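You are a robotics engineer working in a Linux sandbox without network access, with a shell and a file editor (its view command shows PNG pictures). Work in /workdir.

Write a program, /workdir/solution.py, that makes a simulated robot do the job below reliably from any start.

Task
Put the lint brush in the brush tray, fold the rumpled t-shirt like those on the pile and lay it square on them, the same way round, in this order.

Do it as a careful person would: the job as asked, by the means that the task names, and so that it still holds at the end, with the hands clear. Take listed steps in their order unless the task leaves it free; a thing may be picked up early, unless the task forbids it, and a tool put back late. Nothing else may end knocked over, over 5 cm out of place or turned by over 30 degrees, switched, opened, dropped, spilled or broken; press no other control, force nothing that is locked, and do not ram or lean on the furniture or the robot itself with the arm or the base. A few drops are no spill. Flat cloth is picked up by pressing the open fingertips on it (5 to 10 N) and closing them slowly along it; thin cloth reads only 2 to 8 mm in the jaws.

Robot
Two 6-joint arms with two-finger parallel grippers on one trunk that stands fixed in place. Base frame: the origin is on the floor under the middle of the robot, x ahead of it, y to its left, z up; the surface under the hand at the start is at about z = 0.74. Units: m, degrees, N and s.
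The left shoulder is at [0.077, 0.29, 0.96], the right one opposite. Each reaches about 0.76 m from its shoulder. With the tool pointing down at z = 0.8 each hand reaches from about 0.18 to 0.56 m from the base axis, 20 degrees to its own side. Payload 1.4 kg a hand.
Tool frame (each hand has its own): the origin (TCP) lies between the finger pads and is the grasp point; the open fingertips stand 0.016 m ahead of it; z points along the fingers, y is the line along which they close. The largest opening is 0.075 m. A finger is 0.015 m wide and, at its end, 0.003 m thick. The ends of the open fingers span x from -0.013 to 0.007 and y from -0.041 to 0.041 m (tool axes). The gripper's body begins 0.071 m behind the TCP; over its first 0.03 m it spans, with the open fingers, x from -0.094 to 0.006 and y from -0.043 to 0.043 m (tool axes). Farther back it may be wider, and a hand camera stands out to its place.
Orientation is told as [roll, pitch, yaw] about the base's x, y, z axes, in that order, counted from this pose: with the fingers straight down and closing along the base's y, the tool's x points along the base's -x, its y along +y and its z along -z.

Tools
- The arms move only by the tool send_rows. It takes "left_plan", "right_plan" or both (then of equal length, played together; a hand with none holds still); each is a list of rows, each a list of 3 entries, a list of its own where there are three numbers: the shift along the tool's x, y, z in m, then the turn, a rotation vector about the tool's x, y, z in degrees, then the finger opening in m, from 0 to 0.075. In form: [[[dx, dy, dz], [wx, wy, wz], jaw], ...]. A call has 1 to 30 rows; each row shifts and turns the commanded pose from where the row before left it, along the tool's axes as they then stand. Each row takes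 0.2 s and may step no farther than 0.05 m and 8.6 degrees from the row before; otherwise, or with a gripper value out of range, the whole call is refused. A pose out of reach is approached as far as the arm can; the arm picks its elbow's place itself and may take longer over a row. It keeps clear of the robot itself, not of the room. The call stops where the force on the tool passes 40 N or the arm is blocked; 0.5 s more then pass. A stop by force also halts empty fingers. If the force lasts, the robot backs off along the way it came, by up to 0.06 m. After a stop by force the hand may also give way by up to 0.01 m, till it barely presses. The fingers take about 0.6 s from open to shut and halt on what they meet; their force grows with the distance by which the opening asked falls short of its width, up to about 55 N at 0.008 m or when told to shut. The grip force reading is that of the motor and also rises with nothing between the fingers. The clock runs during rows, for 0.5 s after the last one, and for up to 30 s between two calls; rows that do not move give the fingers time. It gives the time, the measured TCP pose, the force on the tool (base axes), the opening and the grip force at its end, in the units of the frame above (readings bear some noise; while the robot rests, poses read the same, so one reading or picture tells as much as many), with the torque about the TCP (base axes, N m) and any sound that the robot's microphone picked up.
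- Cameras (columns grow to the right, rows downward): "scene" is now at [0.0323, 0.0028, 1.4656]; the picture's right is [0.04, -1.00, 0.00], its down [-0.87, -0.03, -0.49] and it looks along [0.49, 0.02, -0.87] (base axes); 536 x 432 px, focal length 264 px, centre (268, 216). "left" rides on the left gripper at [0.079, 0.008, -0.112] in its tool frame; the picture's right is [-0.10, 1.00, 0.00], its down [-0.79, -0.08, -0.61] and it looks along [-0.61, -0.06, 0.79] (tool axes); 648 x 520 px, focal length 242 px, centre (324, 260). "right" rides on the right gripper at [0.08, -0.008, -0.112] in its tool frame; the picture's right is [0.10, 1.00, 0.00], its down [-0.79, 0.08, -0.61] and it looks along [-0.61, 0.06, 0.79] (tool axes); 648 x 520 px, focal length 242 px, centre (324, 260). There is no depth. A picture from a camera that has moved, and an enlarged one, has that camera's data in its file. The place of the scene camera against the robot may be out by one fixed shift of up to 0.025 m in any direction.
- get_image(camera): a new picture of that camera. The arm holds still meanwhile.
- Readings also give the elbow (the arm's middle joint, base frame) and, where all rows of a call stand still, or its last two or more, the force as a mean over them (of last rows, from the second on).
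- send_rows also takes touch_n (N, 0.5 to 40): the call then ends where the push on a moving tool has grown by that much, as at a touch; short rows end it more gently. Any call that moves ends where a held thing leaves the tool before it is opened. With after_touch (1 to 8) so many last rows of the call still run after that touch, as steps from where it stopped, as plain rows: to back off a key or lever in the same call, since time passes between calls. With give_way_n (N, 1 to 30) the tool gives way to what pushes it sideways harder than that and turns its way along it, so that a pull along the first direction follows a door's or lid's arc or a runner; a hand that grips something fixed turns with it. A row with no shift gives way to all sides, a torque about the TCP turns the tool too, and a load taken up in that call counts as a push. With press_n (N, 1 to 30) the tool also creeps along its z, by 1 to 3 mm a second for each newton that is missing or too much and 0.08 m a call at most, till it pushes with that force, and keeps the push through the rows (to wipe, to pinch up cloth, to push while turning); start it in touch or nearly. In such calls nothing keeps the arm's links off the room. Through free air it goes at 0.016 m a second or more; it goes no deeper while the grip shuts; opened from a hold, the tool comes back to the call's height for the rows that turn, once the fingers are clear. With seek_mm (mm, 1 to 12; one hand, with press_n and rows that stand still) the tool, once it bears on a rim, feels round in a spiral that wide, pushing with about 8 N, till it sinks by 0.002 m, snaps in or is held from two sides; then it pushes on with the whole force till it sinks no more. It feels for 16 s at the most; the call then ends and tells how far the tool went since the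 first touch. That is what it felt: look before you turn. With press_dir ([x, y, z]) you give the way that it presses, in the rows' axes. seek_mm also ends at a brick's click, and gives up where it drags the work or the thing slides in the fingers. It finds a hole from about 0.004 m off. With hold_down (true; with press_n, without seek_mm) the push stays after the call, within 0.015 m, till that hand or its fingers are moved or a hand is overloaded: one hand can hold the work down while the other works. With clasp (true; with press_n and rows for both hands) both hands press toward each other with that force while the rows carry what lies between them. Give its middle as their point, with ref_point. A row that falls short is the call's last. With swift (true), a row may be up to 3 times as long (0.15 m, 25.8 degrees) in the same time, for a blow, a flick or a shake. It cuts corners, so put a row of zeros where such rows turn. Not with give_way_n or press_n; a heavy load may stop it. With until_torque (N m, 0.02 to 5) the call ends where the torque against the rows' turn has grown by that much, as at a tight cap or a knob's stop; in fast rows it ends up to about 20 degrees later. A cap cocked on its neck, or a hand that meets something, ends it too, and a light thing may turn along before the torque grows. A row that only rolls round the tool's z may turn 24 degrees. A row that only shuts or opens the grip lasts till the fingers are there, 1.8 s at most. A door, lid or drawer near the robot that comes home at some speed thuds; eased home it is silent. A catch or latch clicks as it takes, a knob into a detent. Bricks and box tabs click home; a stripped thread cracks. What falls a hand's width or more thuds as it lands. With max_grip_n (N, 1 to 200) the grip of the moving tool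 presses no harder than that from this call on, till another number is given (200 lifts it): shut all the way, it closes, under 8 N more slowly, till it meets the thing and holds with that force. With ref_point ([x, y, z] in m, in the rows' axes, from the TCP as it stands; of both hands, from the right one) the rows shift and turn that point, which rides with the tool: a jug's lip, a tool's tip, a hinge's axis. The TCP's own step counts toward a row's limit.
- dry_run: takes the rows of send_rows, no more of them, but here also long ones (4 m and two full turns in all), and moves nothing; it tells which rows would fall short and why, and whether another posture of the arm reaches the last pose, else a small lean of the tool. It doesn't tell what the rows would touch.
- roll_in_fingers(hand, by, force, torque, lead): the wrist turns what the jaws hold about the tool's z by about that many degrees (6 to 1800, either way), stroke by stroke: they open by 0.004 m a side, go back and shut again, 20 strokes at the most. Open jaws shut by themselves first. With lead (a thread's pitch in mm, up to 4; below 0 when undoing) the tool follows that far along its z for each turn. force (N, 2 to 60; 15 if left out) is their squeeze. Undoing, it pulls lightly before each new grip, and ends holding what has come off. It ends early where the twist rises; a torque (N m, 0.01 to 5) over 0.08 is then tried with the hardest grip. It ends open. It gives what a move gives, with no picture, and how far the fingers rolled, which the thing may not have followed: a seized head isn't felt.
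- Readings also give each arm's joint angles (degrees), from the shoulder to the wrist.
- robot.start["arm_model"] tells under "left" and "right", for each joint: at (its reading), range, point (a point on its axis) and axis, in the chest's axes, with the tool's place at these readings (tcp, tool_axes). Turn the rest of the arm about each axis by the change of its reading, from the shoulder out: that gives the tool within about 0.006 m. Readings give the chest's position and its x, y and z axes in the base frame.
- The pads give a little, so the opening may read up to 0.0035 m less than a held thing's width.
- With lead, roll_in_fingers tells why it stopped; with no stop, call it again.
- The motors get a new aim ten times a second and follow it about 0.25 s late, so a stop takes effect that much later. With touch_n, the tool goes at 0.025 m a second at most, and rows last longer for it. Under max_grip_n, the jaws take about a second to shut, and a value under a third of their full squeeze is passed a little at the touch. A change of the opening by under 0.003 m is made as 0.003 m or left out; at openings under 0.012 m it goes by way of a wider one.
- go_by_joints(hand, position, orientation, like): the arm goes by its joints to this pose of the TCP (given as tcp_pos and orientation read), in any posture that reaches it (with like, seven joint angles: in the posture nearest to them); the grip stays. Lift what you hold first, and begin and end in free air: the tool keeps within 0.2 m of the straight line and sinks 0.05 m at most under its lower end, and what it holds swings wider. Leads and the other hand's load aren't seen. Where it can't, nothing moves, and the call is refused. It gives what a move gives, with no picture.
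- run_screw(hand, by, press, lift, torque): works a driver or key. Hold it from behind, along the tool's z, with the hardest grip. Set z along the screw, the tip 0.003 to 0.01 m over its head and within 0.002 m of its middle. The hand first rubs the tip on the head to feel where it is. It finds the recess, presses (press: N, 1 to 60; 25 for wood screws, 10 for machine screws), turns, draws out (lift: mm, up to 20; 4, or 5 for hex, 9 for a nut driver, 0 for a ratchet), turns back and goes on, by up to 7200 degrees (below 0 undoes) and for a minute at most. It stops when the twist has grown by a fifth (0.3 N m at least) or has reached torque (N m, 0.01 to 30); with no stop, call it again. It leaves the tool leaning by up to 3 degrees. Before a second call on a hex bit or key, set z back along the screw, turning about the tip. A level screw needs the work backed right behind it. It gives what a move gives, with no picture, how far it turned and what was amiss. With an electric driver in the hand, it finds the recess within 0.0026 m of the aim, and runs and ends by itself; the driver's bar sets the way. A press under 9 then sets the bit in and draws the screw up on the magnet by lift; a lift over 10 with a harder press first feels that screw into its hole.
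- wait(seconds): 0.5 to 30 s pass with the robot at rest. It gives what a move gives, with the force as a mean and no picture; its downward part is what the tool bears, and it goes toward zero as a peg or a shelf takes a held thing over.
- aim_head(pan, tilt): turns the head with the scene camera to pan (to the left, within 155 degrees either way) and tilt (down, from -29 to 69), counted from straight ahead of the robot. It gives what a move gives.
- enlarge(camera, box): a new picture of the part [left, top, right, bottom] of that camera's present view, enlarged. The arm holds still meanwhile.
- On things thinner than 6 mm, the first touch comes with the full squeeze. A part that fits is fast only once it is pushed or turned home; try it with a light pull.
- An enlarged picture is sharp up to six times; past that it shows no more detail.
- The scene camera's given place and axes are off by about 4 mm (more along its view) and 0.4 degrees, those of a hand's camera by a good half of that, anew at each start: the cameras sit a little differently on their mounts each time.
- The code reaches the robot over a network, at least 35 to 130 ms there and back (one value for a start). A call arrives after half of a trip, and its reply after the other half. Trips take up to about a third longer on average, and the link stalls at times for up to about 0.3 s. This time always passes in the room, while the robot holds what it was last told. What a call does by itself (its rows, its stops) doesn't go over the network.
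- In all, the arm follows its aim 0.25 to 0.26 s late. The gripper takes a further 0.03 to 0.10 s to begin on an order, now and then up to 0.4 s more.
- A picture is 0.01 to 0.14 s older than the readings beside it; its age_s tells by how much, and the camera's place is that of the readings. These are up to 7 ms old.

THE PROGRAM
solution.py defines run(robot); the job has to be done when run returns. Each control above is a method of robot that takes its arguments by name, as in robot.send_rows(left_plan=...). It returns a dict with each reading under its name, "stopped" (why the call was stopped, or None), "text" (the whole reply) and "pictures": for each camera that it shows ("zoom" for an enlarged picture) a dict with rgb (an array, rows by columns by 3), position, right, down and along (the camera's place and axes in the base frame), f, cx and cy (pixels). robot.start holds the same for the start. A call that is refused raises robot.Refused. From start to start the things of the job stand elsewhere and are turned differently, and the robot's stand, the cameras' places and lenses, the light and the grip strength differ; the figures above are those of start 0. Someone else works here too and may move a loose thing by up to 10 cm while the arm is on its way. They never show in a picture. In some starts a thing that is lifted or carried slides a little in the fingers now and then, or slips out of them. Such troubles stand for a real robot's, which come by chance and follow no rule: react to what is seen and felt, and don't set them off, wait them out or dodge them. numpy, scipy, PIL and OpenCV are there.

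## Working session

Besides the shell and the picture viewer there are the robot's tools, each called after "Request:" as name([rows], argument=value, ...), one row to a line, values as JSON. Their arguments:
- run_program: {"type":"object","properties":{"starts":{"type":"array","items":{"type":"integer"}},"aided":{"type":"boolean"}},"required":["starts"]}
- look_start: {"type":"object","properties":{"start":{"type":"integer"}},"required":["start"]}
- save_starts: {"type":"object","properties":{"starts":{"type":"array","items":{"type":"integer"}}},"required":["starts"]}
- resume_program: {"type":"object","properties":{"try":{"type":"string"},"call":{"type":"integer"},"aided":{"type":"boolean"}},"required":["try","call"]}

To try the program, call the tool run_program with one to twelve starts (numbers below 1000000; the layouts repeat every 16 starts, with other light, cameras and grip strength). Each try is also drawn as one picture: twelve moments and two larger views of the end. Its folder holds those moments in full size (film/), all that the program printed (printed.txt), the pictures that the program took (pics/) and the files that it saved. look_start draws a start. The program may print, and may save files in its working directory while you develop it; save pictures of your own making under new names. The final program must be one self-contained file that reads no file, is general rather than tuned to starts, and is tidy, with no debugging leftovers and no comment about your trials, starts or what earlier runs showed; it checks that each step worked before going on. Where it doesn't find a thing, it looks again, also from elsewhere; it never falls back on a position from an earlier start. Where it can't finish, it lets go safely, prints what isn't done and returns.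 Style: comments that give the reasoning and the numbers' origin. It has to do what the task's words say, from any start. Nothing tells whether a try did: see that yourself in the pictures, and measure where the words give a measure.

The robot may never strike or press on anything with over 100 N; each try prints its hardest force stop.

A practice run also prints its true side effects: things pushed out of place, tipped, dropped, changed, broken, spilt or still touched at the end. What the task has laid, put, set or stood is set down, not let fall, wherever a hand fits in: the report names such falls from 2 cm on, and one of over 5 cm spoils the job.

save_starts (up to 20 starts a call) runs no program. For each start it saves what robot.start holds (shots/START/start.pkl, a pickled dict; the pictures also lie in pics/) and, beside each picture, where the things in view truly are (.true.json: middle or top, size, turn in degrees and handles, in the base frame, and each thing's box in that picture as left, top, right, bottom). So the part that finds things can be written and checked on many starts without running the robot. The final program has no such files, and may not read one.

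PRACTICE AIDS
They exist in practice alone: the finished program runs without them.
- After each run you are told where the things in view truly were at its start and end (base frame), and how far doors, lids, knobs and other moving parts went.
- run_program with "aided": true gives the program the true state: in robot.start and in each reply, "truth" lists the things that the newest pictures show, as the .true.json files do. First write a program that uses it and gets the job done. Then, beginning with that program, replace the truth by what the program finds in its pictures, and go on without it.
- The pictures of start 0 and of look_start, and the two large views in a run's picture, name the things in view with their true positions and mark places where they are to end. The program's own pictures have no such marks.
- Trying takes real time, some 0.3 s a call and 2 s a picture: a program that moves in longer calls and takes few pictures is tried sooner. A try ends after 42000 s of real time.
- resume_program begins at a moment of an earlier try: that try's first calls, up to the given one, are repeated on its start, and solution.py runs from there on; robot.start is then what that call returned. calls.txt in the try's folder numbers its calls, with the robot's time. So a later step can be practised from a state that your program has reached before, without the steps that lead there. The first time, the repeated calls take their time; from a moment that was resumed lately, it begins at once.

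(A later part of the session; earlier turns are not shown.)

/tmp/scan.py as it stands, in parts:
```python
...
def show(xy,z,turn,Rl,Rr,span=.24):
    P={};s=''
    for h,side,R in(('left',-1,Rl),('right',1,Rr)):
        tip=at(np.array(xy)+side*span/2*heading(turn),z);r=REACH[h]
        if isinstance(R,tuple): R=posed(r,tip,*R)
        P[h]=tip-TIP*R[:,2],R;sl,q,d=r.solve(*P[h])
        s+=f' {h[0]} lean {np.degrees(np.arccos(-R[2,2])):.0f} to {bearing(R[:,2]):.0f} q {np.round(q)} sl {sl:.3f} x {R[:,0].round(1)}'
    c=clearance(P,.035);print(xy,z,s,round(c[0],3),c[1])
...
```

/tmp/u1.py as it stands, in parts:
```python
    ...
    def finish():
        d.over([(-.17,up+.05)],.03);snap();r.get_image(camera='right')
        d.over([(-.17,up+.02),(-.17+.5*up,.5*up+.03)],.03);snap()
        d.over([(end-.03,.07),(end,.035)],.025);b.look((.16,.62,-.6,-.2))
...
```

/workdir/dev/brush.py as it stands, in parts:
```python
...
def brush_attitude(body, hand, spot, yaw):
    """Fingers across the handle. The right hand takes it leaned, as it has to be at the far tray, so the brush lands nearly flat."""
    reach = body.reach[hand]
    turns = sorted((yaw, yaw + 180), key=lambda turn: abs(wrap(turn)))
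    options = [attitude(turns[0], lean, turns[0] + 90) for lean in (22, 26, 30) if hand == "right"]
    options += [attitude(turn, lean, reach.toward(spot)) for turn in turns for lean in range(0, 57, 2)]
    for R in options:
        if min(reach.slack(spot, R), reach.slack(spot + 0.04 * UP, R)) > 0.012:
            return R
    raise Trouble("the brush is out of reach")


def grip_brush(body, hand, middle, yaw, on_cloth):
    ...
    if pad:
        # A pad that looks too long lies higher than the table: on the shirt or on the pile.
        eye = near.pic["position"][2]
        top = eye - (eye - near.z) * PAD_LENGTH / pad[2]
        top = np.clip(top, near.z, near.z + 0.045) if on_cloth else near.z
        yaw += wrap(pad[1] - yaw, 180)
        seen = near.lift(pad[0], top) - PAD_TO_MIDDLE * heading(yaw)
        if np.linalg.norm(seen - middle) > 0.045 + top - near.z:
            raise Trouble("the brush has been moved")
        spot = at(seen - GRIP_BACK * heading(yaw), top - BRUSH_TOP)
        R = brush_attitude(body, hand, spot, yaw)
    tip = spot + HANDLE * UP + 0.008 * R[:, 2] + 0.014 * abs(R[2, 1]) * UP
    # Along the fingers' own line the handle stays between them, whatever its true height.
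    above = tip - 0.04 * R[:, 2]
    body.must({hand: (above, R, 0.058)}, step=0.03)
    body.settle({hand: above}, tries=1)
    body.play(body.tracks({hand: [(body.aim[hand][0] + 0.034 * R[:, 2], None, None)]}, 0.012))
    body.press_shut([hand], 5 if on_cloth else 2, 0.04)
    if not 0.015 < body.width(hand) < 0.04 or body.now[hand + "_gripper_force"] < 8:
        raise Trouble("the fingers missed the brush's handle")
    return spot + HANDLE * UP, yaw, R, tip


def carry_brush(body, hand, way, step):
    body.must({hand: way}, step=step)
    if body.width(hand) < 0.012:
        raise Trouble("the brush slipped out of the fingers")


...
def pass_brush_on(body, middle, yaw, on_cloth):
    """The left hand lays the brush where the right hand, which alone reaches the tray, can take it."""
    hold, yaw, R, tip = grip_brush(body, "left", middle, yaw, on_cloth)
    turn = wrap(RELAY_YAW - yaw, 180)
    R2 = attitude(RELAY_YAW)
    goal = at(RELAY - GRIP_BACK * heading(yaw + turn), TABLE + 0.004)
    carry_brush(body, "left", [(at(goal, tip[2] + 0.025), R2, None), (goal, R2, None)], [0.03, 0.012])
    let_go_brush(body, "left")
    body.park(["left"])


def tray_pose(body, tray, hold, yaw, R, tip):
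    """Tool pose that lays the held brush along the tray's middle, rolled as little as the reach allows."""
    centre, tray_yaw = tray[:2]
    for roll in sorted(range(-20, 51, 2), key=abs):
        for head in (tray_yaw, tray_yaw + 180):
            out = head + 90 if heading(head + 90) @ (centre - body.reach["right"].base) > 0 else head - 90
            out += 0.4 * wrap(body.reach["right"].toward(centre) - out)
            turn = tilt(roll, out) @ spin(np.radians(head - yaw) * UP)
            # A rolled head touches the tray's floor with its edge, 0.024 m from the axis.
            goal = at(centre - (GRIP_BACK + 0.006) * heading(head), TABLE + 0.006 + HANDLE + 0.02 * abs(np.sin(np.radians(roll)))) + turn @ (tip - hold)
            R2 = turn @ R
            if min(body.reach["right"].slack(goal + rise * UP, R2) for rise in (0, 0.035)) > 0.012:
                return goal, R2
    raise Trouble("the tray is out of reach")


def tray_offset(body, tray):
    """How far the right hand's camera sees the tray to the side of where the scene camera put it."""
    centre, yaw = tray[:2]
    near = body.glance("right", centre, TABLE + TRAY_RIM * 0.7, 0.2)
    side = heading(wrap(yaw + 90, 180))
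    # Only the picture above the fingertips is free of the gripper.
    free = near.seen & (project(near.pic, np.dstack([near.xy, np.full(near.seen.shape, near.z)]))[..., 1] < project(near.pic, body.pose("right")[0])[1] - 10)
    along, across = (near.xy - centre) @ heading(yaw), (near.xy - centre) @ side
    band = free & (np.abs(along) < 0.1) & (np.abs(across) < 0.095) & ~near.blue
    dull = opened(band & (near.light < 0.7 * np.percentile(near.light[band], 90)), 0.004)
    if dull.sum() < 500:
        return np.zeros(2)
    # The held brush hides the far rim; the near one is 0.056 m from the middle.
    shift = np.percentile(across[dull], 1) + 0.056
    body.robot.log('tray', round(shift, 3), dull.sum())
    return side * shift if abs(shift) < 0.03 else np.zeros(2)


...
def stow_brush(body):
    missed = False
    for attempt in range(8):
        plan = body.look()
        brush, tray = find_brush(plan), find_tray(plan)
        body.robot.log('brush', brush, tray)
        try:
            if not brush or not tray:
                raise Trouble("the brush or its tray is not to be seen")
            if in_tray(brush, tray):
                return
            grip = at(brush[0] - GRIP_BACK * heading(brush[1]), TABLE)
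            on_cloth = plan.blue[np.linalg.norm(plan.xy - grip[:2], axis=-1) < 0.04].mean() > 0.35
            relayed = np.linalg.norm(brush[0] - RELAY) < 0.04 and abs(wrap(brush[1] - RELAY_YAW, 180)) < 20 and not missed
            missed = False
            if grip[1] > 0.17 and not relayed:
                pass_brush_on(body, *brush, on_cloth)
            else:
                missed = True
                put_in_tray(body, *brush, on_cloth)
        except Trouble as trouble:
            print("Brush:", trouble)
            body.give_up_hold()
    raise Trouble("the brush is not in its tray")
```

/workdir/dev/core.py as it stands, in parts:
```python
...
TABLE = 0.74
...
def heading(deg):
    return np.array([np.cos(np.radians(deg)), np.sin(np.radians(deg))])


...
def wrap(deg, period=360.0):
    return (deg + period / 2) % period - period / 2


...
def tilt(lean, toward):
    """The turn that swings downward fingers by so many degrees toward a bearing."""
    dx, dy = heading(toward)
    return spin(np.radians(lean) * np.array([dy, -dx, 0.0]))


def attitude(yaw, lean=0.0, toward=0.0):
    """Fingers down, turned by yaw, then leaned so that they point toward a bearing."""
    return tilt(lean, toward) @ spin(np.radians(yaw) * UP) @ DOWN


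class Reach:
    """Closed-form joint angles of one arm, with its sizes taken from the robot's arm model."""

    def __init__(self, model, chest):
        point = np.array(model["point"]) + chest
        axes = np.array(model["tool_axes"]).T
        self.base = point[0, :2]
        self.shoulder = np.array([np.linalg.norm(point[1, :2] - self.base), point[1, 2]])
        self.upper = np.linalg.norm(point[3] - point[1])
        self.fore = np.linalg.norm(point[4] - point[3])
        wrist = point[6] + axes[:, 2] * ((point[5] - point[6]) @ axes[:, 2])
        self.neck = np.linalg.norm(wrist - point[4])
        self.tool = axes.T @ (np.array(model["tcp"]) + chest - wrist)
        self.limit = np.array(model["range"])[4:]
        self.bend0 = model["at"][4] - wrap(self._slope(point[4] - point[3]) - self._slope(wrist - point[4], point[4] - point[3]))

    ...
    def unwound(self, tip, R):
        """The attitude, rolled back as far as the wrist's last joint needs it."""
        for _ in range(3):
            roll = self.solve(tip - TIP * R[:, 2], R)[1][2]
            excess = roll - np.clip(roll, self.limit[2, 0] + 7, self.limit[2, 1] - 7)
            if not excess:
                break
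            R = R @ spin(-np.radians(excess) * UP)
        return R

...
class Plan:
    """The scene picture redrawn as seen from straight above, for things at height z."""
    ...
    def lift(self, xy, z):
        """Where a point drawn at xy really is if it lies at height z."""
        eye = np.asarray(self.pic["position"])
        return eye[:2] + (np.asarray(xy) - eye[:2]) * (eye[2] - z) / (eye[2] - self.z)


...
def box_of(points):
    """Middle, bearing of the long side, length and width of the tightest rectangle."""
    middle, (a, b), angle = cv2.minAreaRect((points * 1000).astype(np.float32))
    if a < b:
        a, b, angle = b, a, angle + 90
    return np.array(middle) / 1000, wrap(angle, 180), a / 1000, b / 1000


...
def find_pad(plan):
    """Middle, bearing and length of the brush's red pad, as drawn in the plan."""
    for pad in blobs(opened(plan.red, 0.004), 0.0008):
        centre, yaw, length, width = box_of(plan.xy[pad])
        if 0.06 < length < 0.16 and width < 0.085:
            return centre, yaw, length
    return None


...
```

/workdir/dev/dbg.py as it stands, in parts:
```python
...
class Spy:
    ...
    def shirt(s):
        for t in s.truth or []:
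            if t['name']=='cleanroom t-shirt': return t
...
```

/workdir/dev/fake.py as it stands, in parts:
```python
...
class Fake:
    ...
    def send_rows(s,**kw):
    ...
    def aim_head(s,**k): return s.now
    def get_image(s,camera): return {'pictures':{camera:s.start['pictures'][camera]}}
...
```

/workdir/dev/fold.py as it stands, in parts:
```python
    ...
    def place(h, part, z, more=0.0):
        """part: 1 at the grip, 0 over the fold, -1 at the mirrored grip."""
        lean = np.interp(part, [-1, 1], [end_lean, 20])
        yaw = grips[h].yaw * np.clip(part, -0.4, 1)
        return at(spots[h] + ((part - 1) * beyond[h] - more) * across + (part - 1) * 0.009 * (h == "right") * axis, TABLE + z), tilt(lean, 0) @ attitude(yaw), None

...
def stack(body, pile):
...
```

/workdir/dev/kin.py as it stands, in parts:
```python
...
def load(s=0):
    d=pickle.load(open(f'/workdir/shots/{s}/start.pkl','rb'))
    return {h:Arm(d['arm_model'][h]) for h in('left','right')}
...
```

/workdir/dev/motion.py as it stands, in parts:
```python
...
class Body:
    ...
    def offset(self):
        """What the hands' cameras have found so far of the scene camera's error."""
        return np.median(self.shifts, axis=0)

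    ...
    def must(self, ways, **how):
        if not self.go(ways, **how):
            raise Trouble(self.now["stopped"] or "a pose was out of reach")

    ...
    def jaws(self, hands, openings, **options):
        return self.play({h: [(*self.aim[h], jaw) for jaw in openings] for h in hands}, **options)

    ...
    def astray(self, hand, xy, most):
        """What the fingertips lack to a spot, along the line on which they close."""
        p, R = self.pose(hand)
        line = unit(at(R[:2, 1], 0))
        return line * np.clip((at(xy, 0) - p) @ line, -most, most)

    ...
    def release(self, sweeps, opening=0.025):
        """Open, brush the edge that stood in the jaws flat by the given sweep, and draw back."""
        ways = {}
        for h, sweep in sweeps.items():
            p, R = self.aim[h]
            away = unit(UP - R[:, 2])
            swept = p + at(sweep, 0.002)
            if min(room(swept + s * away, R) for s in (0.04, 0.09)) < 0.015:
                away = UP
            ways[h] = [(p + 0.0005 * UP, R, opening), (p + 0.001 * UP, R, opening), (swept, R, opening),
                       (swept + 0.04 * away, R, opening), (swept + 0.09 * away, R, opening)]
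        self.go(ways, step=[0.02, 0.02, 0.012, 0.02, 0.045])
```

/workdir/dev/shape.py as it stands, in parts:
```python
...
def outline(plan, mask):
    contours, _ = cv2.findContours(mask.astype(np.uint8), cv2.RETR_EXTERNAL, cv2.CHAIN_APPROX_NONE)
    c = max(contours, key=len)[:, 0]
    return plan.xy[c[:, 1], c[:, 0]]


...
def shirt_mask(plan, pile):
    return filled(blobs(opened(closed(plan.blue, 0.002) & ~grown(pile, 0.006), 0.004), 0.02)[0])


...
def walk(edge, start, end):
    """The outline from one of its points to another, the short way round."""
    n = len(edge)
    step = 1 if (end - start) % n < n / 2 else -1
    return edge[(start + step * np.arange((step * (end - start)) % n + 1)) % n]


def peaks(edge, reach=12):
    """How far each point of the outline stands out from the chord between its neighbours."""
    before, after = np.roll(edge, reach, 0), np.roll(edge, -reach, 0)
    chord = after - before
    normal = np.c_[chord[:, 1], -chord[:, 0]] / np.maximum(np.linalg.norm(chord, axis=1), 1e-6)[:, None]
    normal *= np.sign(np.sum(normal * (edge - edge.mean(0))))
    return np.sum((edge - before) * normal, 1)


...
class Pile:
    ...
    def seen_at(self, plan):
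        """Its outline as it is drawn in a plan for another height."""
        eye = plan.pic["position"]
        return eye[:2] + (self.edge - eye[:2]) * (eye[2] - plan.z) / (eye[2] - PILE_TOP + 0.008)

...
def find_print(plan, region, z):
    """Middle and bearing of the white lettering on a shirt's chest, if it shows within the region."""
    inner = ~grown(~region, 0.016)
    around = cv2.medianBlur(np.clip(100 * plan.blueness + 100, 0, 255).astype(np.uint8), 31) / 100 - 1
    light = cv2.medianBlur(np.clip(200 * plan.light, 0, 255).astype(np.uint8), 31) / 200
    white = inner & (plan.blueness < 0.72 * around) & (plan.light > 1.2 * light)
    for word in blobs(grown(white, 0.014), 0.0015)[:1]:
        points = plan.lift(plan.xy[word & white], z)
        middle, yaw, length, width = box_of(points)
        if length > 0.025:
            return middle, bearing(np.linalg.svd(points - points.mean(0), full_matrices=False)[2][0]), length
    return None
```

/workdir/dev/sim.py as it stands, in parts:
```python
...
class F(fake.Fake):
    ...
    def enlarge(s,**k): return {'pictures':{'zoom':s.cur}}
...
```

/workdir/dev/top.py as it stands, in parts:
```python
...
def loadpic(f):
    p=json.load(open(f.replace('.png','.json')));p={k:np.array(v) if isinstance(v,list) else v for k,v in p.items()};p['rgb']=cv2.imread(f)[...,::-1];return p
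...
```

```bash
cd /workdir/dev; cat top.py | head -8; cat sim.py stage.py fake.py | cut -c1-220; cat > /tmp/ms.py <<'E'
import sys;sys.path.insert(0,'/workdir/dev')
import glob,re,pickle
from top import loadpic
from fold import *
for d in sorted(glob.glob('/workdir/runs/059*')+glob.glob('/workdir/runs/06[01]*')):
    txt=open(d+'/log.txt').read();z=sorted(glob.glob(d+'/pics/*zoom.png'));out=[d[-2:]]
    pile=pickle.load(open(d+'/state_brush.pkl','rb'))['pile']
    for tag in('down0','down2','strip','packet','done'):
        m=re.search(r'== state '+tag+r'\b',txt)
        if not m: continue
        p=loadpic(z[len(re.findall(r'#\d+ enlarge',txt[:m.start()]))]);p['position']=p['position']+[.004,.001,-.013];plan=Plan(p,TABLE+.005,WORK)
        if tag=='done':
            q=Pile(plan);rel=(q.edge-pile.middle)@np.c_[heading(pile.yaw),heading(pile.yaw+90)]
            out+=['| done',np.round(1000*np.r_[rel.max(0),-rel.min(0)]-500*np.array([pile.length,pile.width]*2)),q.print and (np.round(1000*(q.print[0]-pile.print[0])),round(wrap(q.print[1]-pile.print[1],180)))]
        else:
            mask=shirt_mask(plan,pile.mask);c,y,a,b=box_of(outline(plan,mask))
            out+=['|',tag[0],'%.3f %.3f'%(a,b)]+(['%.2f'%(mask.sum()*4e-6/a/b),int(find_print(plan,mask,TABLE) is not None)] if tag[0]!='d' else [])
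    print(*out)
print(pile.middle,pile.yaw,pile.length,pile.width,pile.print)
E
python3 /tmp/ms.py
```

```text
import sys,json,cv2,numpy as np
def loadpic(f):
    p=json.load(open(f.replace('.png','.json')));p={k:np.array(v) if isinstance(v,list) else v for k,v in p.items()};p['rgb']=cv2.imread(f)[...,::-1];return p
def proj(p,X):
    d=np.asarray(X)-p['position'];z=d@p['along']
    return np.stack([p['cx']+p['f']*(d@p['right'])/z,p['cy']+p['f']*(d@p['down'])/z],-1)
def ray(p,u,v,z=.74):
    d=p['along']+p['right']*(u-p['cx'])/p['f']+p['down']*(v-p['cy'])/p['f']
import sys,os;sys.path.insert(0,'/workdir/dev')
import fake,cloth,dbg,shape,motion
from cloth import *
from top import loadpic
os.makedirs('/tmp/f_start0',exist_ok=True)
import pickle
ST=pickle.load(open('/workdir/runs/048_start4/state_strip.pkl','rb'));base=dict(ST['view']);base['position']=np.array(base['position'])
def paint(poly):
    """the start picture with the shirt replaced by a polygon"""
    p=dict(base);im=p['rgb'].copy();q=dict(p,position=p['position']+[.004,.001,-.013])
    P=lambda pts:np.round(project(q,[(x,y,.745) for x,y in pts])).astype(np.int32)
    cv2.fillPoly(im,[P([(.19,.49),(.9,.49),(.9,-.18),(.63,-.25),(.19,-.25)])],[200,185,165]);cv2.fillPoly(im,[P([(x+.012,y) for x,y in poly])],[65,105,145]);p['rgb']=im;return p
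DOWNP=[(.215,.435),(.6,.435),(.6,.05),(.66,.02),(.72,-.08),(.5,-.2),(.44,-.225),(.43,-.21),(.36,-.2),(.29,-.21),(.278,-.225),(.215,-.205)]
STRIP=[(.215,.435),(.5,.435),(.5,-.205),(.44,-.225),(.43,-.21),(.36,-.2),(.29,-.21),(.278,-.225),(.215,-.205)]
PLEAT=[(.23,.135),(.51,.135)]+STRIP[2:]
PACK=[(.215,.135),(.5,.135)]+STRIP[2:]
class F(fake.Fake):
    cur=base
    def enlarge(s,**k): return {'pictures':{'zoom':s.cur}}
os.chdir('/tmp/f_start0');f=F([]);r=dbg.Spy(f);b=Body(r);b.face_table();b.park();b.view=base
cloth.sight=lambda plan,near,guess,*a,**k:(guess,0.)
g0=Body.glance
def glance(self,hand,xy,z=.745,size=.12):
    p=g0(self,hand,xy,z,size);p.blue[:]=False;return p
Body.glance=glance
pile=ST['pile'];print(pile.middle,pile.length,pile.width,pile.yaw)
def stage(n,fn,poly=None,**k):
    print('--',n,'from call',f.t)
    if poly: f.cur=paint(poly)
    return fn(b,pile,**k)
UP1=[(.215,.44),(.6,.435),(.59,.05),(.63,.04),(.69,-.06),(.5,-.19),(.44,-.225),(.43,-.21),(.36,-.2),(.29,-.21),(.278,-.225),(.215,-.205)]
if __name__=='__main__':
    stage('spread',spread);stage('turn',turn_over,UP1);stage('far',fold_far,DOWNP);s=stage('pleat',pleat,STRIP);stage('hem',fold_hem,PLEAT,strip=s);stage('stack',stack,PACK);print(f.now['clock'])
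"""stage.py run stage... : log lines of the named stages, compact"""
import sys,re,glob
run=sys.argv[1];want=sys.argv[2].split(',');starts=sys.argv[3:]
for d in sorted(glob.glob(f'runs/{run}_start*')):
    if starts and d.split('start')[-1] not in starts: continue
    txt=open(d+'/log.txt').read();parts=re.split(r'== state (\w+).*\n',txt);print('=====',d)
    for body,name in zip(parts[::2],parts[1::2]+['rest']):
        if name not in want: continue
        out=[]
        for l in body.split('\n'):
            if re.match(r'#\d+ (get_image|enlarge)',l) or l.strip().startswith(('shirt','things')) or not l: continue
            l=re.sub(r"\{'(left|right)_plan': (\d+)(, 'right_plan': \d+)?",r'\2',l);l=re.sub(r" real=\d+|'press_dir': \[.*?\], |'|send_rows|\}| hand out of reach, approached as far as the arm can","",l)
            l=re.sub(r'(\.\d{3})\d+',r'\1',l);l=re.sub(r'\[([-\d]+)\.\d, ([-\d]+)\.\d, ([-\d]+)\.\d\]',r'[\1 \2 \3]',l).replace('0.','.').replace(',','')
            if l.startswith('  '): out[-1]+=' |'+l.strip()
            else: out.append(l)
        print('\n'.join(out))
"""dry run of the solution against saved pictures: checks code paths and reach"""
import sys,pickle,glob,numpy as np,os
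from top import loadpic
from core import *
from clear import clearance
class Fake:
    Refused=RuntimeError
    def __init__(s,zooms):
        s.start=pickle.load(open('/workdir/shots/1/start.pkl','rb'));s.now=dict(s.start);s.now.pop('pictures');s.zooms=list(zooms);s.t=0
        s.reach={h:Reach(s.start['arm_model'][h],s.start['chest position']) for h in HANDS}
    def send_rows(s,**kw):
        r=dict(s.now);pose={h:(np.array(r[h+'_tcp_pos']),Rotation.from_euler('xyz',r[h+'_orientation'],degrees=True).as_matrix()@DOWN) for h in HANDS}
        n=max(len(v) for k,v in kw.items() if k.endswith('_plan'));worst=(1,'');bad=None
        for i in range(n):
            for h in HANDS:
                if h+'_plan' not in kw: continue
                d,w,j=kw[h+'_plan'][i];p,R=pose[h];k=3 if kw.get('swift') else 1
                assert np.linalg.norm(d)<=.05*k and np.linalg.norm(w)<=8.6*k,(d,w)
                p=p+R@d;R=R@spin(np.radians(w));pose[h]=p,R
                sl,q,dd=s.reach[h].solve(p,R)
                if sl<.001 or dd<.1 or (np.abs(q-[0,90,0])>[87,87,117]).any(): bad=(h,i,np.round(p,3),round(sl,3),np.round(q),round(dd,2))
                r[h+'_tcp_pos']=list(np.round(p,5));r[h+'_orientation']=list(Rotation.from_matrix(R@DOWN).as_euler('xyz',degrees=True));r[h+'_width']=max(j,.004)
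            c=clearance(pose,.035)
            if c[0]<worst[0]: worst=(round(c[0],3),c[1],i,[np.round(pose[h][0],2).tolist() for h in HANDS])
        if bad: print('UNREACH call',s.t,*bad)
        if worst[0]<.015: print('CLOSE call',s.t,*worst)
        s.t+=1;r['clock']=round(r['clock']+.2*n+.6,1);s.now=r;return r
    def aim_head(s,**k): return s.now
    def get_image(s,camera): return {'pictures':{camera:s.start['pictures'][camera]}}
    def enlarge(s,**k): return {'pictures':{'zoom':loadpic(s.zooms.pop(0) if len(s.zooms)>1 else s.zooms[0])}}
if __name__=='__main__':
    os.makedirs('/tmp/f_start0',exist_ok=True);zs=[os.path.abspath(z) for z in sys.argv[1:]];os.chdir('/tmp/f_start0')
    import runpy
    runpy.run_path('/workdir/solution.py')['run'](Fake(zs))
24 | d 0.654 0.485 | d 0.682 0.500 | s 0.682 0.293 0.90 0 | p 0.378 0.301 0.86 1 | done [32. 19. -0. 22.] (array([27., -8.]), -8)
25 | d 0.683 0.490 | d 0.688 0.487 | s 0.692 0.282 0.91 0 | p 0.364 0.301 0.90 1 | done [-0. -0. 13. 51.] (array([-12., -20.]), -5)
26 | d 0.702 0.474 | d 0.690 0.484 | s 0.657 0.294 0.91 0 | p 0.366 0.327 0.89 1 | done [-0. 26.  6. 47.] (array([-18., -43.]), -5)
27 | d 0.700 0.474 | d 0.690 0.476 | s 0.686 0.282 0.92 0 | p 0.367 0.302 0.91 1 | done [ 2.  5.  8. 45.] (array([-2., -7.]), -4)
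28 | d 0.670 0.470 | d 0.680 0.484 | s 0.688 0.273 0.91 0 | p 0.361 0.289 0.91 1 | done [24.  2. -0. 35.] (array([23., -4.]), -9)
29 | d 0.668 0.477 | d 0.679 0.494 | s 0.685 0.282 0.92 0 | p 0.372 0.311 0.86 1 | done [ 2. 13.  1. 21.] (array([-3., -9.]), 0)
30 | d 0.675 0.462 | d 0.684 0.485 | s 0.688 0.283 0.91 0 | p 0.371 0.311 0.88 1 | done [13.  2.  7. 27.] (array([ 18., -16.]), -3)
31 | d 0.684 0.480 | d 0.689 0.476 | s 0.692 0.282 0.91 0 | p 0.370 0.297 0.90 1 | done [15.  8. -0. 27.] (array([22., -4.]), 2)
32 | d 0.674 0.456 | d 0.679 0.500 | s 0.682 0.292 0.90 0
33 | d 0.682 0.492 | d 0.682 0.498 | s 0.686 0.283 0.92 0 | p 0.366 0.311 0.90 1 | done [10.  4. -2. 37.] (array([ 14., -31.]), -3)
34 | d 0.682 0.480 | d 0.694 0.493 | s 0.695 0.279 0.90 0 | p 0.371 0.301 0.88 1 | done [25. -0. -0. 25.] (array([ 16., -56.]), -6)
35 | d 0.686 0.467 | d 0.678 0.488 | s 0.684 0.276 0.92 0 | p 0.372 0.322 0.90 1 | done [19. 37.  6. 33.] (array([ 18., -22.]), 5)
36 | d 0.662 0.451 | d 0.681 0.492 | s 0.682 0.287 0.94 0
37 | d 0.664 0.457 | d 0.675 0.496 | s 0.680 0.277 0.91 0 | p 0.369 0.289 0.89 1 | done [ 6. 21.  6. 12.] (array([ 12., -15.]), 6)
38 | d 0.642 0.410 | d 0.675 0.491 | s 0.677 0.283 0.90 0 | p 0.361 0.303 0.91 1 | done [21.  8. -0. 33.] (array([ 26., -24.]), 5)
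39 | d 0.654 0.476 | d 0.683 0.491 | s 0.690 0.273 0.92 0 | p 0.369 0.287 0.93 1 | done [ 6.  2.  1. 26.] (array([  8., -13.]), -2)
40 | d 0.676 0.445 | d 0.691 0.478 | s 0.691 0.280 0.94 0 | p 0.382 0.292 0.92 1 | done [15.  0. -0. 23.] (array([ 20., -11.]), 1)
41 | d 0.666 0.451 | d 0.673 0.473 | s 0.679 0.277 0.92 0 | p 0.377 0.299 0.90 1 | done [12. -0. 12. 27.] (array([17.,  0.]), -8)
[ 0.3662384  -0.40422787] 0.0 0.35598876953125 0.28479095458984377 (array([ 0.36057123, -0.40239108]), 91.22522324071241, 0.14293853759765626)
```

```bash
mkdir -p /workdir/src; cd /workdir/src; cat > p1.py <<'E'
"""Stow the lint brush, fold the t-shirt and lay it on the pile.

The arms are short, so the shirt (0.68 m long, 0.5 m wide) is worked across the table, with its hem at the left:
  1. Both hands hold it up along one of its two long folds and lay it down toward the robot. Hanging takes the
     rumples out, and the side beyond the hands lands folded in. Each such lay turns the shirt over, so it is
     repeated till the shirt is smooth and face down.
  2. The far side is folded in, which leaves a strip as wide as the shirts on the pile.
  3. The collar end is carried over onto the hem, which leaves a packet with collar and print on top.
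  4. The packet is drawn onto the pile by its fold, through a quarter turn, so that the collar points away.

Units are m, degrees and N, in the base frame. A hand's position is that of its fingertips.
"""
import cv2
import numpy as np
from scipy.spatial.transform import Rotation

HANDS = ("left", "right")
X, Y = np.array([1.0, 0.0]), np.array([0.0, 1.0])
UP = np.array([0.0, 0.0, 1.0])

# From the robot's description.
TABLE = 0.74
TIP = 0.016                         # the fingertips stand so far ahead of the TCP
OPEN = 0.075
DOWN = np.diag([-1.0, 1.0, -1.0])   # the tool's axes at zero roll, pitch and yaw

# The bench and the things on it, as measured in the scene camera's pictures.
WORK = (0.18, 0.94, -0.66, 0.49)    # the table's x and y range
LEFTMOST = 0.457                    # farthest y for a finger: the gripper's rail then just clears the wall at 0.495
PLATFORM = np.array([0.152, 0.87])  # x and z of the upper front edge of the platform that carries the arms
SCENE_SHIFT = np.array([0.004, 0.001, -0.013])  # calibration of the scene camera's one fixed shift
BRUSH_TOP = 0.025
HANDLE = 0.011                      # radius of the brush's handle
PAD_LENGTH = 0.091                  # the red pad on the brush's head
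PAD_TO_MIDDLE = 0.044
TRAY_RIM = 0.024
PILE_TOP = TABLE + 0.04             # two shirts, each 0.372 x 0.286 x 0.02


class Trouble(Exception):
    """A step did not work; the message says what was seen or felt."""


# ---------------------------------------------------------------- geometry

def unit(v):
    v = np.asarray(v, float)
    return v / np.linalg.norm(v)


def heading(deg):
    return np.array([np.cos(np.radians(deg)), np.sin(np.radians(deg))])


def bearing(v):
    return float(np.degrees(np.arctan2(v[1], v[0])))


def clockwise(v):
    """The vector turned by a quarter: from along the shirt (toward the left) to across it (away from the robot)."""
    return np.array([v[1], -v[0]])


def wrap(deg, period=360.0):
    return (deg + period / 2) % period - period / 2


def at(xy, z):
    return np.array([xy[0], xy[1], z], float)


def spin(rotvec):
    return cv2.Rodrigues(np.asarray(rotvec, float))[0]


def tilt(lean, toward):
    """The turn that swings downward fingers by so many degrees toward a bearing."""
    dx, dy = heading(toward)
    return spin(np.radians(lean) * np.array([dy, -dx, 0.0]))


def attitude(yaw, lean=0.0, toward=0.0):
    """Fingers down, turned by yaw, then leaned so that they point toward a bearing."""
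    return tilt(lean, toward) @ spin(np.radians(yaw) * UP) @ DOWN


class Reach:
    """Closed-form joint angles of one arm, with its sizes taken from the robot's arm model."""

    def __init__(self, model, chest):
        point = np.array(model["point"]) + chest
        axes = np.array(model["tool_axes"]).T
        self.base = point[0, :2]
        self.shoulder = np.array([np.linalg.norm(point[1, :2] - self.base), point[1, 2]])
        self.upper = np.linalg.norm(point[3] - point[1])
        forearm = point[4] - point[3]
        self.fore = np.linalg.norm(forearm)
        wrist = point[6] + axes[:, 2] * ((point[5] - point[6]) @ axes[:, 2])
        self.neck = np.linalg.norm(wrist - point[4])
        self.tool = axes.T @ (np.array(model["tcp"]) + chest - wrist)
        self.limit = np.array(model["range"])[4:]
        slopes = [bearing([v[:2] @ unit(forearm[:2]), v[2]]) for v in (forearm, wrist - point[4])]
        self.bend0 = model["at"][4] - wrap(slopes[0] - slopes[1])

    def solve(self, tip, R):
        """Length that upper arm and forearm have to span, and the three wrist angles."""
        z = R[:, 2]
        wrist = tip - TIP * z - R @ self.tool
        out = at(unit(wrist[:2] - self.base), 0)
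        u = unit([z @ out, z[2]])
        v = np.array([np.linalg.norm(wrist[:2] - self.base), wrist[2]]) - self.neck * u - self.shoulder
        span = np.linalg.norm(v)
        cos = (span ** 2 + self.fore ** 2 - self.upper ** 2) / (2 * span * self.fore)
        fore = bearing(v) - np.degrees(np.arccos(np.clip(cos, -1, 1)))
        bend = wrap(fore - bearing(u) + self.bend0)
        swing = 90 + np.degrees(np.arcsin(np.clip(z @ np.cross(UP, out), -1, 1)))
        swing_axis = -u[1] * out + u[0] * UP
        roll = np.degrees(np.arctan2(swing_axis @ R[:, 1], -swing_axis @ R[:, 0]))
        return span, np.array([bend, swing, roll])

    def slack(self, tip, R):
        """Stretch left in the arm at this pose; below zero it is out of reach or within 4 degrees of a joint's end."""
        span, angles = self.solve(tip, R)
        inside = span > 0.13 and np.all(angles > self.limit[:, 0] + 4) and np.all(angles < self.limit[:, 1] - 4)
        return self.upper + self.fore - span if inside else -1.0

    def toward(self, p):
        return bearing(p[:2] - self.base)

    def unwound(self, tip, R):
        """The attitude, rolled back as far as the wrist's last joint needs it."""
        for _ in range(3):
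            roll = self.solve(tip, R)[1][2]
            excess = roll - np.clip(roll, self.limit[2, 0] + 7, self.limit[2, 1] - 7)
            if not excess:
                break
            R = R @ spin(-np.radians(excess) * UP)
        return R

    def leaned(self, tip, R, lean):
        return self.unwound(tip, tilt(lean, self.toward(tip)) @ R)

    def lean(self, tip, R):
        """Least outward lean that reaches the pose with stretch to spare (more up high, where the arm sags), else the best."""
        spare = np.clip(0.012 + 0.3 * (tip[2] - 0.82), 0.012, 0.045)
        best = -1.0, 0
        for lean in range(0, 121, 3):
            slack = self.slack(tip, self.leaned(tip, R, lean))
            if slack >= spare:
                return lean
            if slack > best[0] + 0.001:
                best = slack, lean
        return best[1]


# The hand as balls (tool x, y, z from the fingertips, radius): its camera, the gripper's body and the ends of its rail.
HAND = np.array([[0.088, 0, -0.137, 0.026], [-0.018, 0, -0.066, 0.056],
                 [-0.077, 0.03, -0.078, 0.033], [-0.077, -0.03, -0.078, 0.033]])


def room(tip, R):
    """How far the hand stays from the robot's platform."""
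    gap = np.maximum((tip + HAND[:, :3] @ R.T)[:, ::2] - PLATFORM, 0)
    return np.min(np.linalg.norm(gap, axis=1) - HAND[:, 3])


# ---------------------------------------------------------------- pictures

def project(pic, points):
    d = np.asarray(points, float) - pic["position"]
    depth = np.maximum(d @ pic["along"], 1e-3)
    return np.stack([pic["cx"] + pic["f"] * (d @ pic["right"]) / depth,
                     pic["cy"] + pic["f"] * (d @ pic["down"]) / depth], -1)


class Plan:
    """A picture redrawn as seen from straight above, for things at height z."""
    CELL = 0.002

    def __init__(self, pic, z, area):
        self.pic, self.z, self.area = pic, z, area
        x0, x1, y0, y1 = area
        self.origin = np.array([x1, y1])
        rows, cols = np.mgrid[:round((x1 - x0) / self.CELL), :round((y1 - y0) / self.CELL)]
        self.xy = self.origin - self.CELL * np.stack([rows, cols], -1)
        self.uv = uv = project(pic, np.dstack([self.xy, np.full(rows.shape, z)])).astype(np.float32) - 0.5
        h, w = pic["rgb"].shape[:2]
        self.seen = (uv[..., 0] >= 0) & (uv[..., 0] <= w - 1) & (uv[..., 1] >= 0) & (uv[..., 1] <= h - 1)
        self.rgb = cv2.remap(np.ascontiguousarray(pic["rgb"]), uv[..., 0], uv[..., 1], cv2.INTER_LINEAR)
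        # Colours count against the table, the brightest large thing in view; that takes out exposure and colour cast.
        rgb = cv2.GaussianBlur(self.rgb.astype(np.float32), (0, 0), 0.8) + 4
        grey = rgb.mean(-1)
        table = np.median(rgb[self.seen & (grey >= np.percentile(grey[self.seen], 70))], axis=0)
        r, g, b = np.moveaxis(np.log(rgb / table), -1, 0)
        self.light = np.exp((r + g + b) / 3)
        self.blueness = b - r
        self.redness = r - (g + b) / 2
        # Both limits lie well below the cloth's and the pad's own values, and above the tint of shadows.
        self.blue = self.seen & (b - r > 0.28) & (b - g > 0.03)
        self.red = self.seen & (self.redness > 0.55) & (rgb[..., 0] > 1.7 * rgb[..., 1])

    def cell(self, xy):
        return (self.origin - np.asarray(xy)[..., :2]) / self.CELL

    def drawn(self, polygon):
        corners = np.round(self.cell(polygon)[:, ::-1]).astype(np.int32)
        return cv2.fillPoly(np.zeros(self.seen.shape, np.uint8), [corners], 1) > 0

    def lift(self, xy, z):
        """Where a point drawn at xy really is if it lies at height z."""
        eye = np.asarray(self.pic["position"])
        return eye[:2] + (np.asarray(xy) - eye[:2]) * (eye[2] - z) / (eye[2] - self.z)


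def disc(radius):
    n = 2 * round(radius / Plan.CELL) + 1
    return cv2.getStructuringElement(cv2.MORPH_ELLIPSE, (n, n))


def opened(mask, radius):
    return cv2.morphologyEx(mask.astype(np.uint8), cv2.MORPH_OPEN, disc(radius)) > 0


def closed(mask, radius):
    return cv2.morphologyEx(mask.astype(np.uint8), cv2.MORPH_CLOSE, disc(radius)) > 0


def grown(mask, radius):
    return cv2.dilate(mask.astype(np.uint8), disc(radius)) > 0


def blobs(mask, least):
    """The connected parts of at least that area, largest first."""
    _, labels, stats, _ = cv2.connectedComponentsWithStats(mask.astype(np.uint8))
    order = np.argsort(-stats[1:, cv2.CC_STAT_AREA]) + 1
    return [labels == i for i in order if stats[i, cv2.CC_STAT_AREA] * Plan.CELL ** 2 >= least]


def contours_of(mask):
    return cv2.findContours(mask.astype(np.uint8), cv2.RETR_EXTERNAL, cv2.CHAIN_APPROX_NONE)[0]


def filled(mask):
    return cv2.drawContours(np.zeros(mask.shape, np.uint8), contours_of(mask), -1, 1, -1) > 0


def outline(plan, mask):
    cells = max(contours_of(mask), key=len)[:, 0]
    return plan.xy[cells[:, 1], cells[:, 0]]


def box_of(points):
    """Middle, bearing of the long side, length and width of the tightest rectangle."""
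    middle, (a, b), angle = cv2.minAreaRect((points * 1000).astype(np.float32))
    if a < b:
        a, b, angle = b, a, angle + 90
    return np.array(middle) / 1000, wrap(angle, 180), a / 1000, b / 1000


def fullness(plan, blob):
    """The part of its tightest rectangle that a blob fills."""
    _, _, length, width = box_of(plan.xy[blob])
    return blob.sum() * Plan.CELL ** 2 / (length * width)


def walk(edge, start, end):
    """The outline from one of its points to another, the short way round."""
    n = len(edge)
    step = 1 if (end - start) % n < n / 2 else -1
    return edge[(start + step * np.arange((step * (end - start)) % n + 1)) % n]


def peaks(edge, reach=12):
    """How far each point of the outline stands out from the chord between its neighbours."""
    before, after = np.roll(edge, reach, 0), np.roll(edge, -reach, 0)
    chord = after - before
    normal = np.c_[chord[:, 1], -chord[:, 0]] / np.maximum(np.linalg.norm(chord, axis=1), 1e-6)[:, None]
    normal *= np.sign(np.sum(normal * (edge - edge.mean(0))))
    return np.sum((edge - before) * normal, 1)


# ---------------------------------------------------------------- finding the things

def find_pad(plan):
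    """Middle, bearing and length of the brush's red pad, as drawn in the plan."""
    for pad in blobs(opened(plan.red, 0.004), 0.0008):
        centre, yaw, length, width = box_of(plan.xy[pad])
        if 0.06 < length < 0.16 and width < 0.085:
            return centre, yaw, length
    return None


def find_brush(plan):
    """Middle of the brush (0.185 x 0.048) and the bearing from its black handle to its head."""
    dark = plan.seen & (plan.light < 0.3) & ~plan.blue & ~plan.red
    pad = find_pad(plan)
    if pad:
        centre, yaw = plan.lift(pad[0], TABLE + BRUSH_TOP), pad[1]
        rel = plan.lift(plan.xy[dark], TABLE + BRUSH_TOP / 2) - centre
        along, beside = rel @ heading(yaw), np.abs(rel @ heading(yaw + 90))
        handle = along[(np.abs(along) > 0.06) & (np.abs(along) < 0.14) & (beside < 0.018)]
        if len(handle) > 60:
            yaw = wrap(yaw + 180) if np.median(handle) > 0 else yaw
            return centre - PAD_TO_MIDDLE * heading(yaw), yaw
    # Pad down or on its side the brush is a dark bar, wider at the head.
    for blob in blobs(opened(closed(dark | plan.red, 0.004), 0.005), 0.003):
        points = plan.lift(plan.xy[blob], TABLE + BRUSH_TOP / 2)
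        middle, yaw, length, width = box_of(points)
        if 0.16 < length < 0.23 and 0.025 < width < 0.075:
            return middle, yaw if (points.mean(0) - middle) @ heading(yaw) > 0 else wrap(yaw + 180)
    return None


def find_tray(plan):
    """Middle and bearing of the shallow grey tray (about 0.27 x 0.13 with its walls), which is darker than the table round it."""
    around = cv2.GaussianBlur(cv2.dilate(cv2.medianBlur(plan.light, 5), np.ones((71, 71), np.uint8)), (0, 0), 10)
    dull = plan.seen & (plan.light < 0.72 * around) & ~grown(plan.blue, 0.004)
    for blob in blobs(opened(filled(closed(dull, 0.004)), 0.012), 0.015):
        middle, yaw, length, width = box_of(plan.lift(plan.xy[blob], TABLE + TRAY_RIM / 2))
        grey = abs(np.median(plan.redness[blob])) < 0.4
        if 0.2 < length < 0.34 and 0.08 < width < 0.18 and fullness(plan, blob) > 0.78 and grey:
            return middle, yaw
    return None


def find_print(plan, region, z):
    """Middle and bearing of the white lettering on a shirt's chest, if it shows within the region."""
    inner = ~grown(~region, 0.016)
    blueness = cv2.medianBlur(np.clip(100 * plan.blueness + 100, 0, 255).astype(np.uint8), 31) / 100 - 1
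    light = cv2.medianBlur(np.clip(200 * plan.light, 0, 255).astype(np.uint8), 31) / 200
    white = inner & (plan.blueness < 0.72 * blueness) & (plan.light > 1.2 * light)
    for words in blobs(grown(white, 0.014), 0.0015)[:1]:
        points = plan.lift(plan.xy[words & white], z)
        middle, _, length, _ = box_of(points)
        if length > 0.025:
            return middle, bearing(np.linalg.svd(points - points.mean(0), full_matrices=False)[2][0])
    return None


class Pile:
    """The folded shirts. Their rounded edges show as an outline 0.008 below the top."""
    RIM = PILE_TOP - 0.008

    def __init__(self, plan, mask):
        self.plan, self.mask = plan, mask
        self.edge = plan.lift(outline(plan, mask), self.RIM)
        self.middle, self.yaw, self.length, self.width = box_of(self.edge)

    @staticmethod
    def find(plan, before=None):
        """The squarest patch of cloth of a folded shirt's size; once it is known, the one nearest to where it was."""
        piles = [Pile(plan, mask) for mask in blobs(opened(filled(plan.blue), 0.008), 0.04)]
        piles = [p for p in piles if 0.3 < p.length < 0.46 and 0.24 < p.width < 0.38]
        if before:
            moved = {p: np.linalg.norm(p.middle - before.middle) for p in piles}
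            return min((p for p in piles if moved[p] < 0.15), key=moved.get, default=None)
        return max(piles, key=lambda p: fullness(plan, p.mask), default=None)

    def seen_in(self, plan):
        """Its outline as it is drawn in a plan for another height."""
        eye = plan.pic["position"]
        return eye[:2] + (self.edge - eye[:2]) * (eye[2] - plan.z) / (eye[2] - self.RIM)

    def beyond(self, xy):
        """How far points lie outside its edges; below zero they are on it."""
        rel = xy - self.middle
        return np.maximum(np.abs(rel @ heading(self.yaw)) - self.length / 2, np.abs(rel @ heading(self.yaw + 90)) - self.width / 2)


class Shirt:
    """The outline of the t-shirt on the table."""

    def __init__(self, plan, mask):
        self.plan, self.mask, self.edge = plan, mask, outline(plan, mask)
        _, self.yaw, self.length, self.width = box_of(self.edge)

    @staticmethod
    def find(plan, pile):
        """The largest patch of cloth beside the pile."""
        parts = blobs(opened(closed(plan.blue, 0.002) & ~grown(pile.mask, 0.006), 0.004), 0.02)
        return Shirt(plan, filled(parts[0])) if parts else None

    def raised(self, height, pile):
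        """The outline for an edge that lies so high over the table."""
        return Shirt.find(Plan(self.plan.pic, TABLE + height, self.plan.area), pile) or self

    def ends(self, point, direction):
        """Where a line enters the shirt and where it leaves it."""
        points = point + np.arange(-0.8, 0.8, 0.001)[:, None] * direction
        cells = np.round(self.plan.cell(points)).astype(int)
        ok = (cells >= 0).all(1) & (cells < self.mask.shape).all(1)
        inside = points[ok][self.mask[cells[ok, 0], cells[ok, 1]]]
        if not len(inside):
            raise Trouble("the t-shirt hasn't the shape that this step needs")
        return inside[0], inside[-1]

    def side(self, ys, far):
        """The straight line (a point, the direction toward the left) through the near or the far edge at these y."""
        points = np.array([self.ends(y * Y, X)[int(far)] for y in ys], np.float32)
        vx, vy, x, y = cv2.fitLine(points * 1000, cv2.DIST_HUBER, 2, 0.01, 0.01)[:, 0]
        return np.array([x, y]) / 1000, np.array([vx, vy], float) * np.sign(vy)

    def long_side(self, far, margins=(0.05, 0.04)):
        """The same for the whole length but the rounded ends."""
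        low, high = np.percentile(self.edge[:, 1], [1, 99])
        return self.side(np.linspace(low + margins[0], high - margins[1], 25), far)

    def collar(self, toward):
        """The point between the collar's two tips (0.16 apart), which end the side of the hull that spans the neck's hollow."""
        edge, centre = self.edge, self.edge.mean(0)
        hull = np.sort(cv2.convexHull(np.round(edge * 1000).astype(np.int32), returnPoints=False)[:, 0])
        best, middle = 0.7, None
        for i, j in zip(hull, np.roll(hull, -1)):
            a, b = edge[i], edge[j]
            if not 0.12 < np.linalg.norm(b - a) < 0.21:
                continue
            out = clockwise(unit(b - a))
            out *= np.sign(out @ (a - centre))
            between = edge[i:j] if i < j else np.r_[edge[i:], edge[:j]]
            if 0.008 < ((a - between) @ out).max() < 0.05 and out @ toward > best:
                best, middle = out @ toward, (a + b) / 2
        return middle

    def shows_print(self):
        return find_print(self.plan, self.mask, TABLE) is not None

    def is_spread(self):
        """It lies across the table at nearly its full length of 0.68."""
        return np.ptp(self.edge[:, 1]) > 0.58

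    def is_strip(self):
        return self.is_spread() and 0.23 < self.width < 0.33 and fullness(self.plan, self.mask) > 0.8

    def is_packet(self):
        """It has about the size of the shirts on the pile, with the chest on top."""
        return 0.31 < self.length < 0.43 and 0.24 < self.width < 0.36 and self.shows_print()

    def is_smooth(self):
        """It lies as a good lay leaves it: near side folded in beside the collar, far sleeve out, the back free of creases."""
        far = FarSide(self)
        near, axis = self.long_side(False, (0.06, 0.05))
        across, collar = clockwise(axis), self.collar(-axis)
        light = np.log(self.plan.light)
        creases = cv2.GaussianBlur(light, (0, 0), 1.5) - cv2.GaussianBlur(light, (0, 0), 5)
        back = ~grown(~self.mask, 0.025) & ((self.plan.xy - near) @ across > 0.15) & (self.plan.xy[..., 1] > 0.1)
        #L 'lay', self.mask.sum() * 4e-6, bearing(far.axis) - bearing(axis), (far.corner - near) @ across, collar is not None and (collar - near) @ across, (far.tip - far.point) @ far.across, creases[back].std()
        # A body 0.5 wide with 0.11 folded in is 0.39 wide, has its collar 0.14 from the fold and covers 0.26 square metres.
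        return (collar is not None and 0.095 < (collar - near) @ across < 0.17
                and 0.225 < self.mask.sum() * Plan.CELL ** 2 < 0.3
                and -7 < bearing(far.axis) - bearing(axis) < 9
                and 0.3 < (far.corner - near) @ across < 0.42
                and 0.055 < (far.tip - far.point) @ far.across < 0.15
                and creases[back].std() < 0.025)


class FarSide:
    """Hem corner, side seam, sleeve tip, shoulder and collar tip on the far side of the spread shirt."""

    def __init__(self, shirt):
        edge = shirt.edge
        self.corner = edge[np.argmax(edge @ [0.8, 1])]
        # The seam runs straight for 0.4 from the hem to the armpit.
        self.point, self.axis = shirt.side(self.corner[1] - np.linspace(0.04, 0.32, 25), True)
        self.across = clockwise(self.axis)
        inward, up = (self.point - edge) @ self.across, (self.corner - edge) @ self.axis
        tip = int(np.argmax(0.5 * up - inward))
        # The collar's tip is a sharp peak about 0.17 inside the seam: half the body less half the collar.
        sharp = peaks(edge)
        collar = int(np.argmax(np.where((inward > 0.11) & (inward < 0.23) & (up > 0.5), sharp + 0.1 * up - 0.02 * inward, -1)))
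        self.top = walk(edge, collar, tip)
        self.tip = edge[tip]
        self.collar = edge[collar] if sharp[collar] > 0.009 and 0.13 < inward[collar] < 0.225 else None

    def shoulder(self, from_collar):
        """The point of the shoulder's edge so far from the collar's tip, reckoned from the seam if that tip doesn't show."""
        if self.collar is None:
            distance = 0.174 - (self.point - self.top) @ self.across
        else:
            distance = np.linalg.norm(self.top - self.collar, axis=1)
        return self.top[np.argmin(np.abs(distance - from_collar))]


def sight(plan, near, guess, pile=None, nearest=WORK[0]):
    """The shift that carries the scene camera's plan onto a hand camera's plan of the same cloth, and the misfit left.

    That camera rides with the fingers, so the shift takes out the errors of the scene camera and of the arm at once.
    """
    rgb = cv2.GaussianBlur(near.rgb.astype(np.float32), (0, 0), 0.8) + 4
    colour, grey = np.log(rgb[..., 2] / rgb[..., 0]), rgb.mean(-1)
    table = near.seen & (near.xy[..., 0] - guess[0] > nearest)
    cloth = colour > np.mean(np.percentile(colour[table], [6, 94]))
    finger = ~cloth & (grey < 0.42 * np.percentile(grey[table & ~cloth], 90))
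    # What counts is the edge within a hand's width of the spot, without the fingers and the pile, which lie higher.
    weight = np.exp(-0.5 * np.sum((near.xy - near.xy.mean((0, 1))) ** 2, -1) / 0.06 ** 2)
    weight *= ~grown(opened(finger, 0.002) | ~table, 0.004)
    for z in (TABLE, PILE_TOP) if pile else ():
        weight *= pile.beyond(near.lift(near.xy, z) - guess) >= 0.012
    n, pad = 20, 200
    row, col = np.round(plan.cell(near.origin - guess)).astype(int)
    known = np.pad(plan.blue, pad)[pad + row - n:pad + row + cloth.shape[0] + n, pad + col - n:pad + col + cloth.shape[1] + n]
    votes = (weight * (1 - 2 * cloth)).astype(np.float32)
    wrong = cv2.matchTemplate(known.astype(np.float32), votes, cv2.TM_CCORR) + np.sum(weight * cloth)
    shifts = near.origin - plan.origin + Plan.CELL * (np.moveaxis(np.mgrid[-n:n + 1, -n:n + 1], 0, -1) + [row, col])
    # A straight edge tells nothing along itself: there a light pull toward the guess decides.
    cost = wrong * Plan.CELL ** 2 + 0.4 * np.sum((shifts - guess) ** 2, -1)
    best = np.unravel_index(np.argmin(cost), cost.shape)
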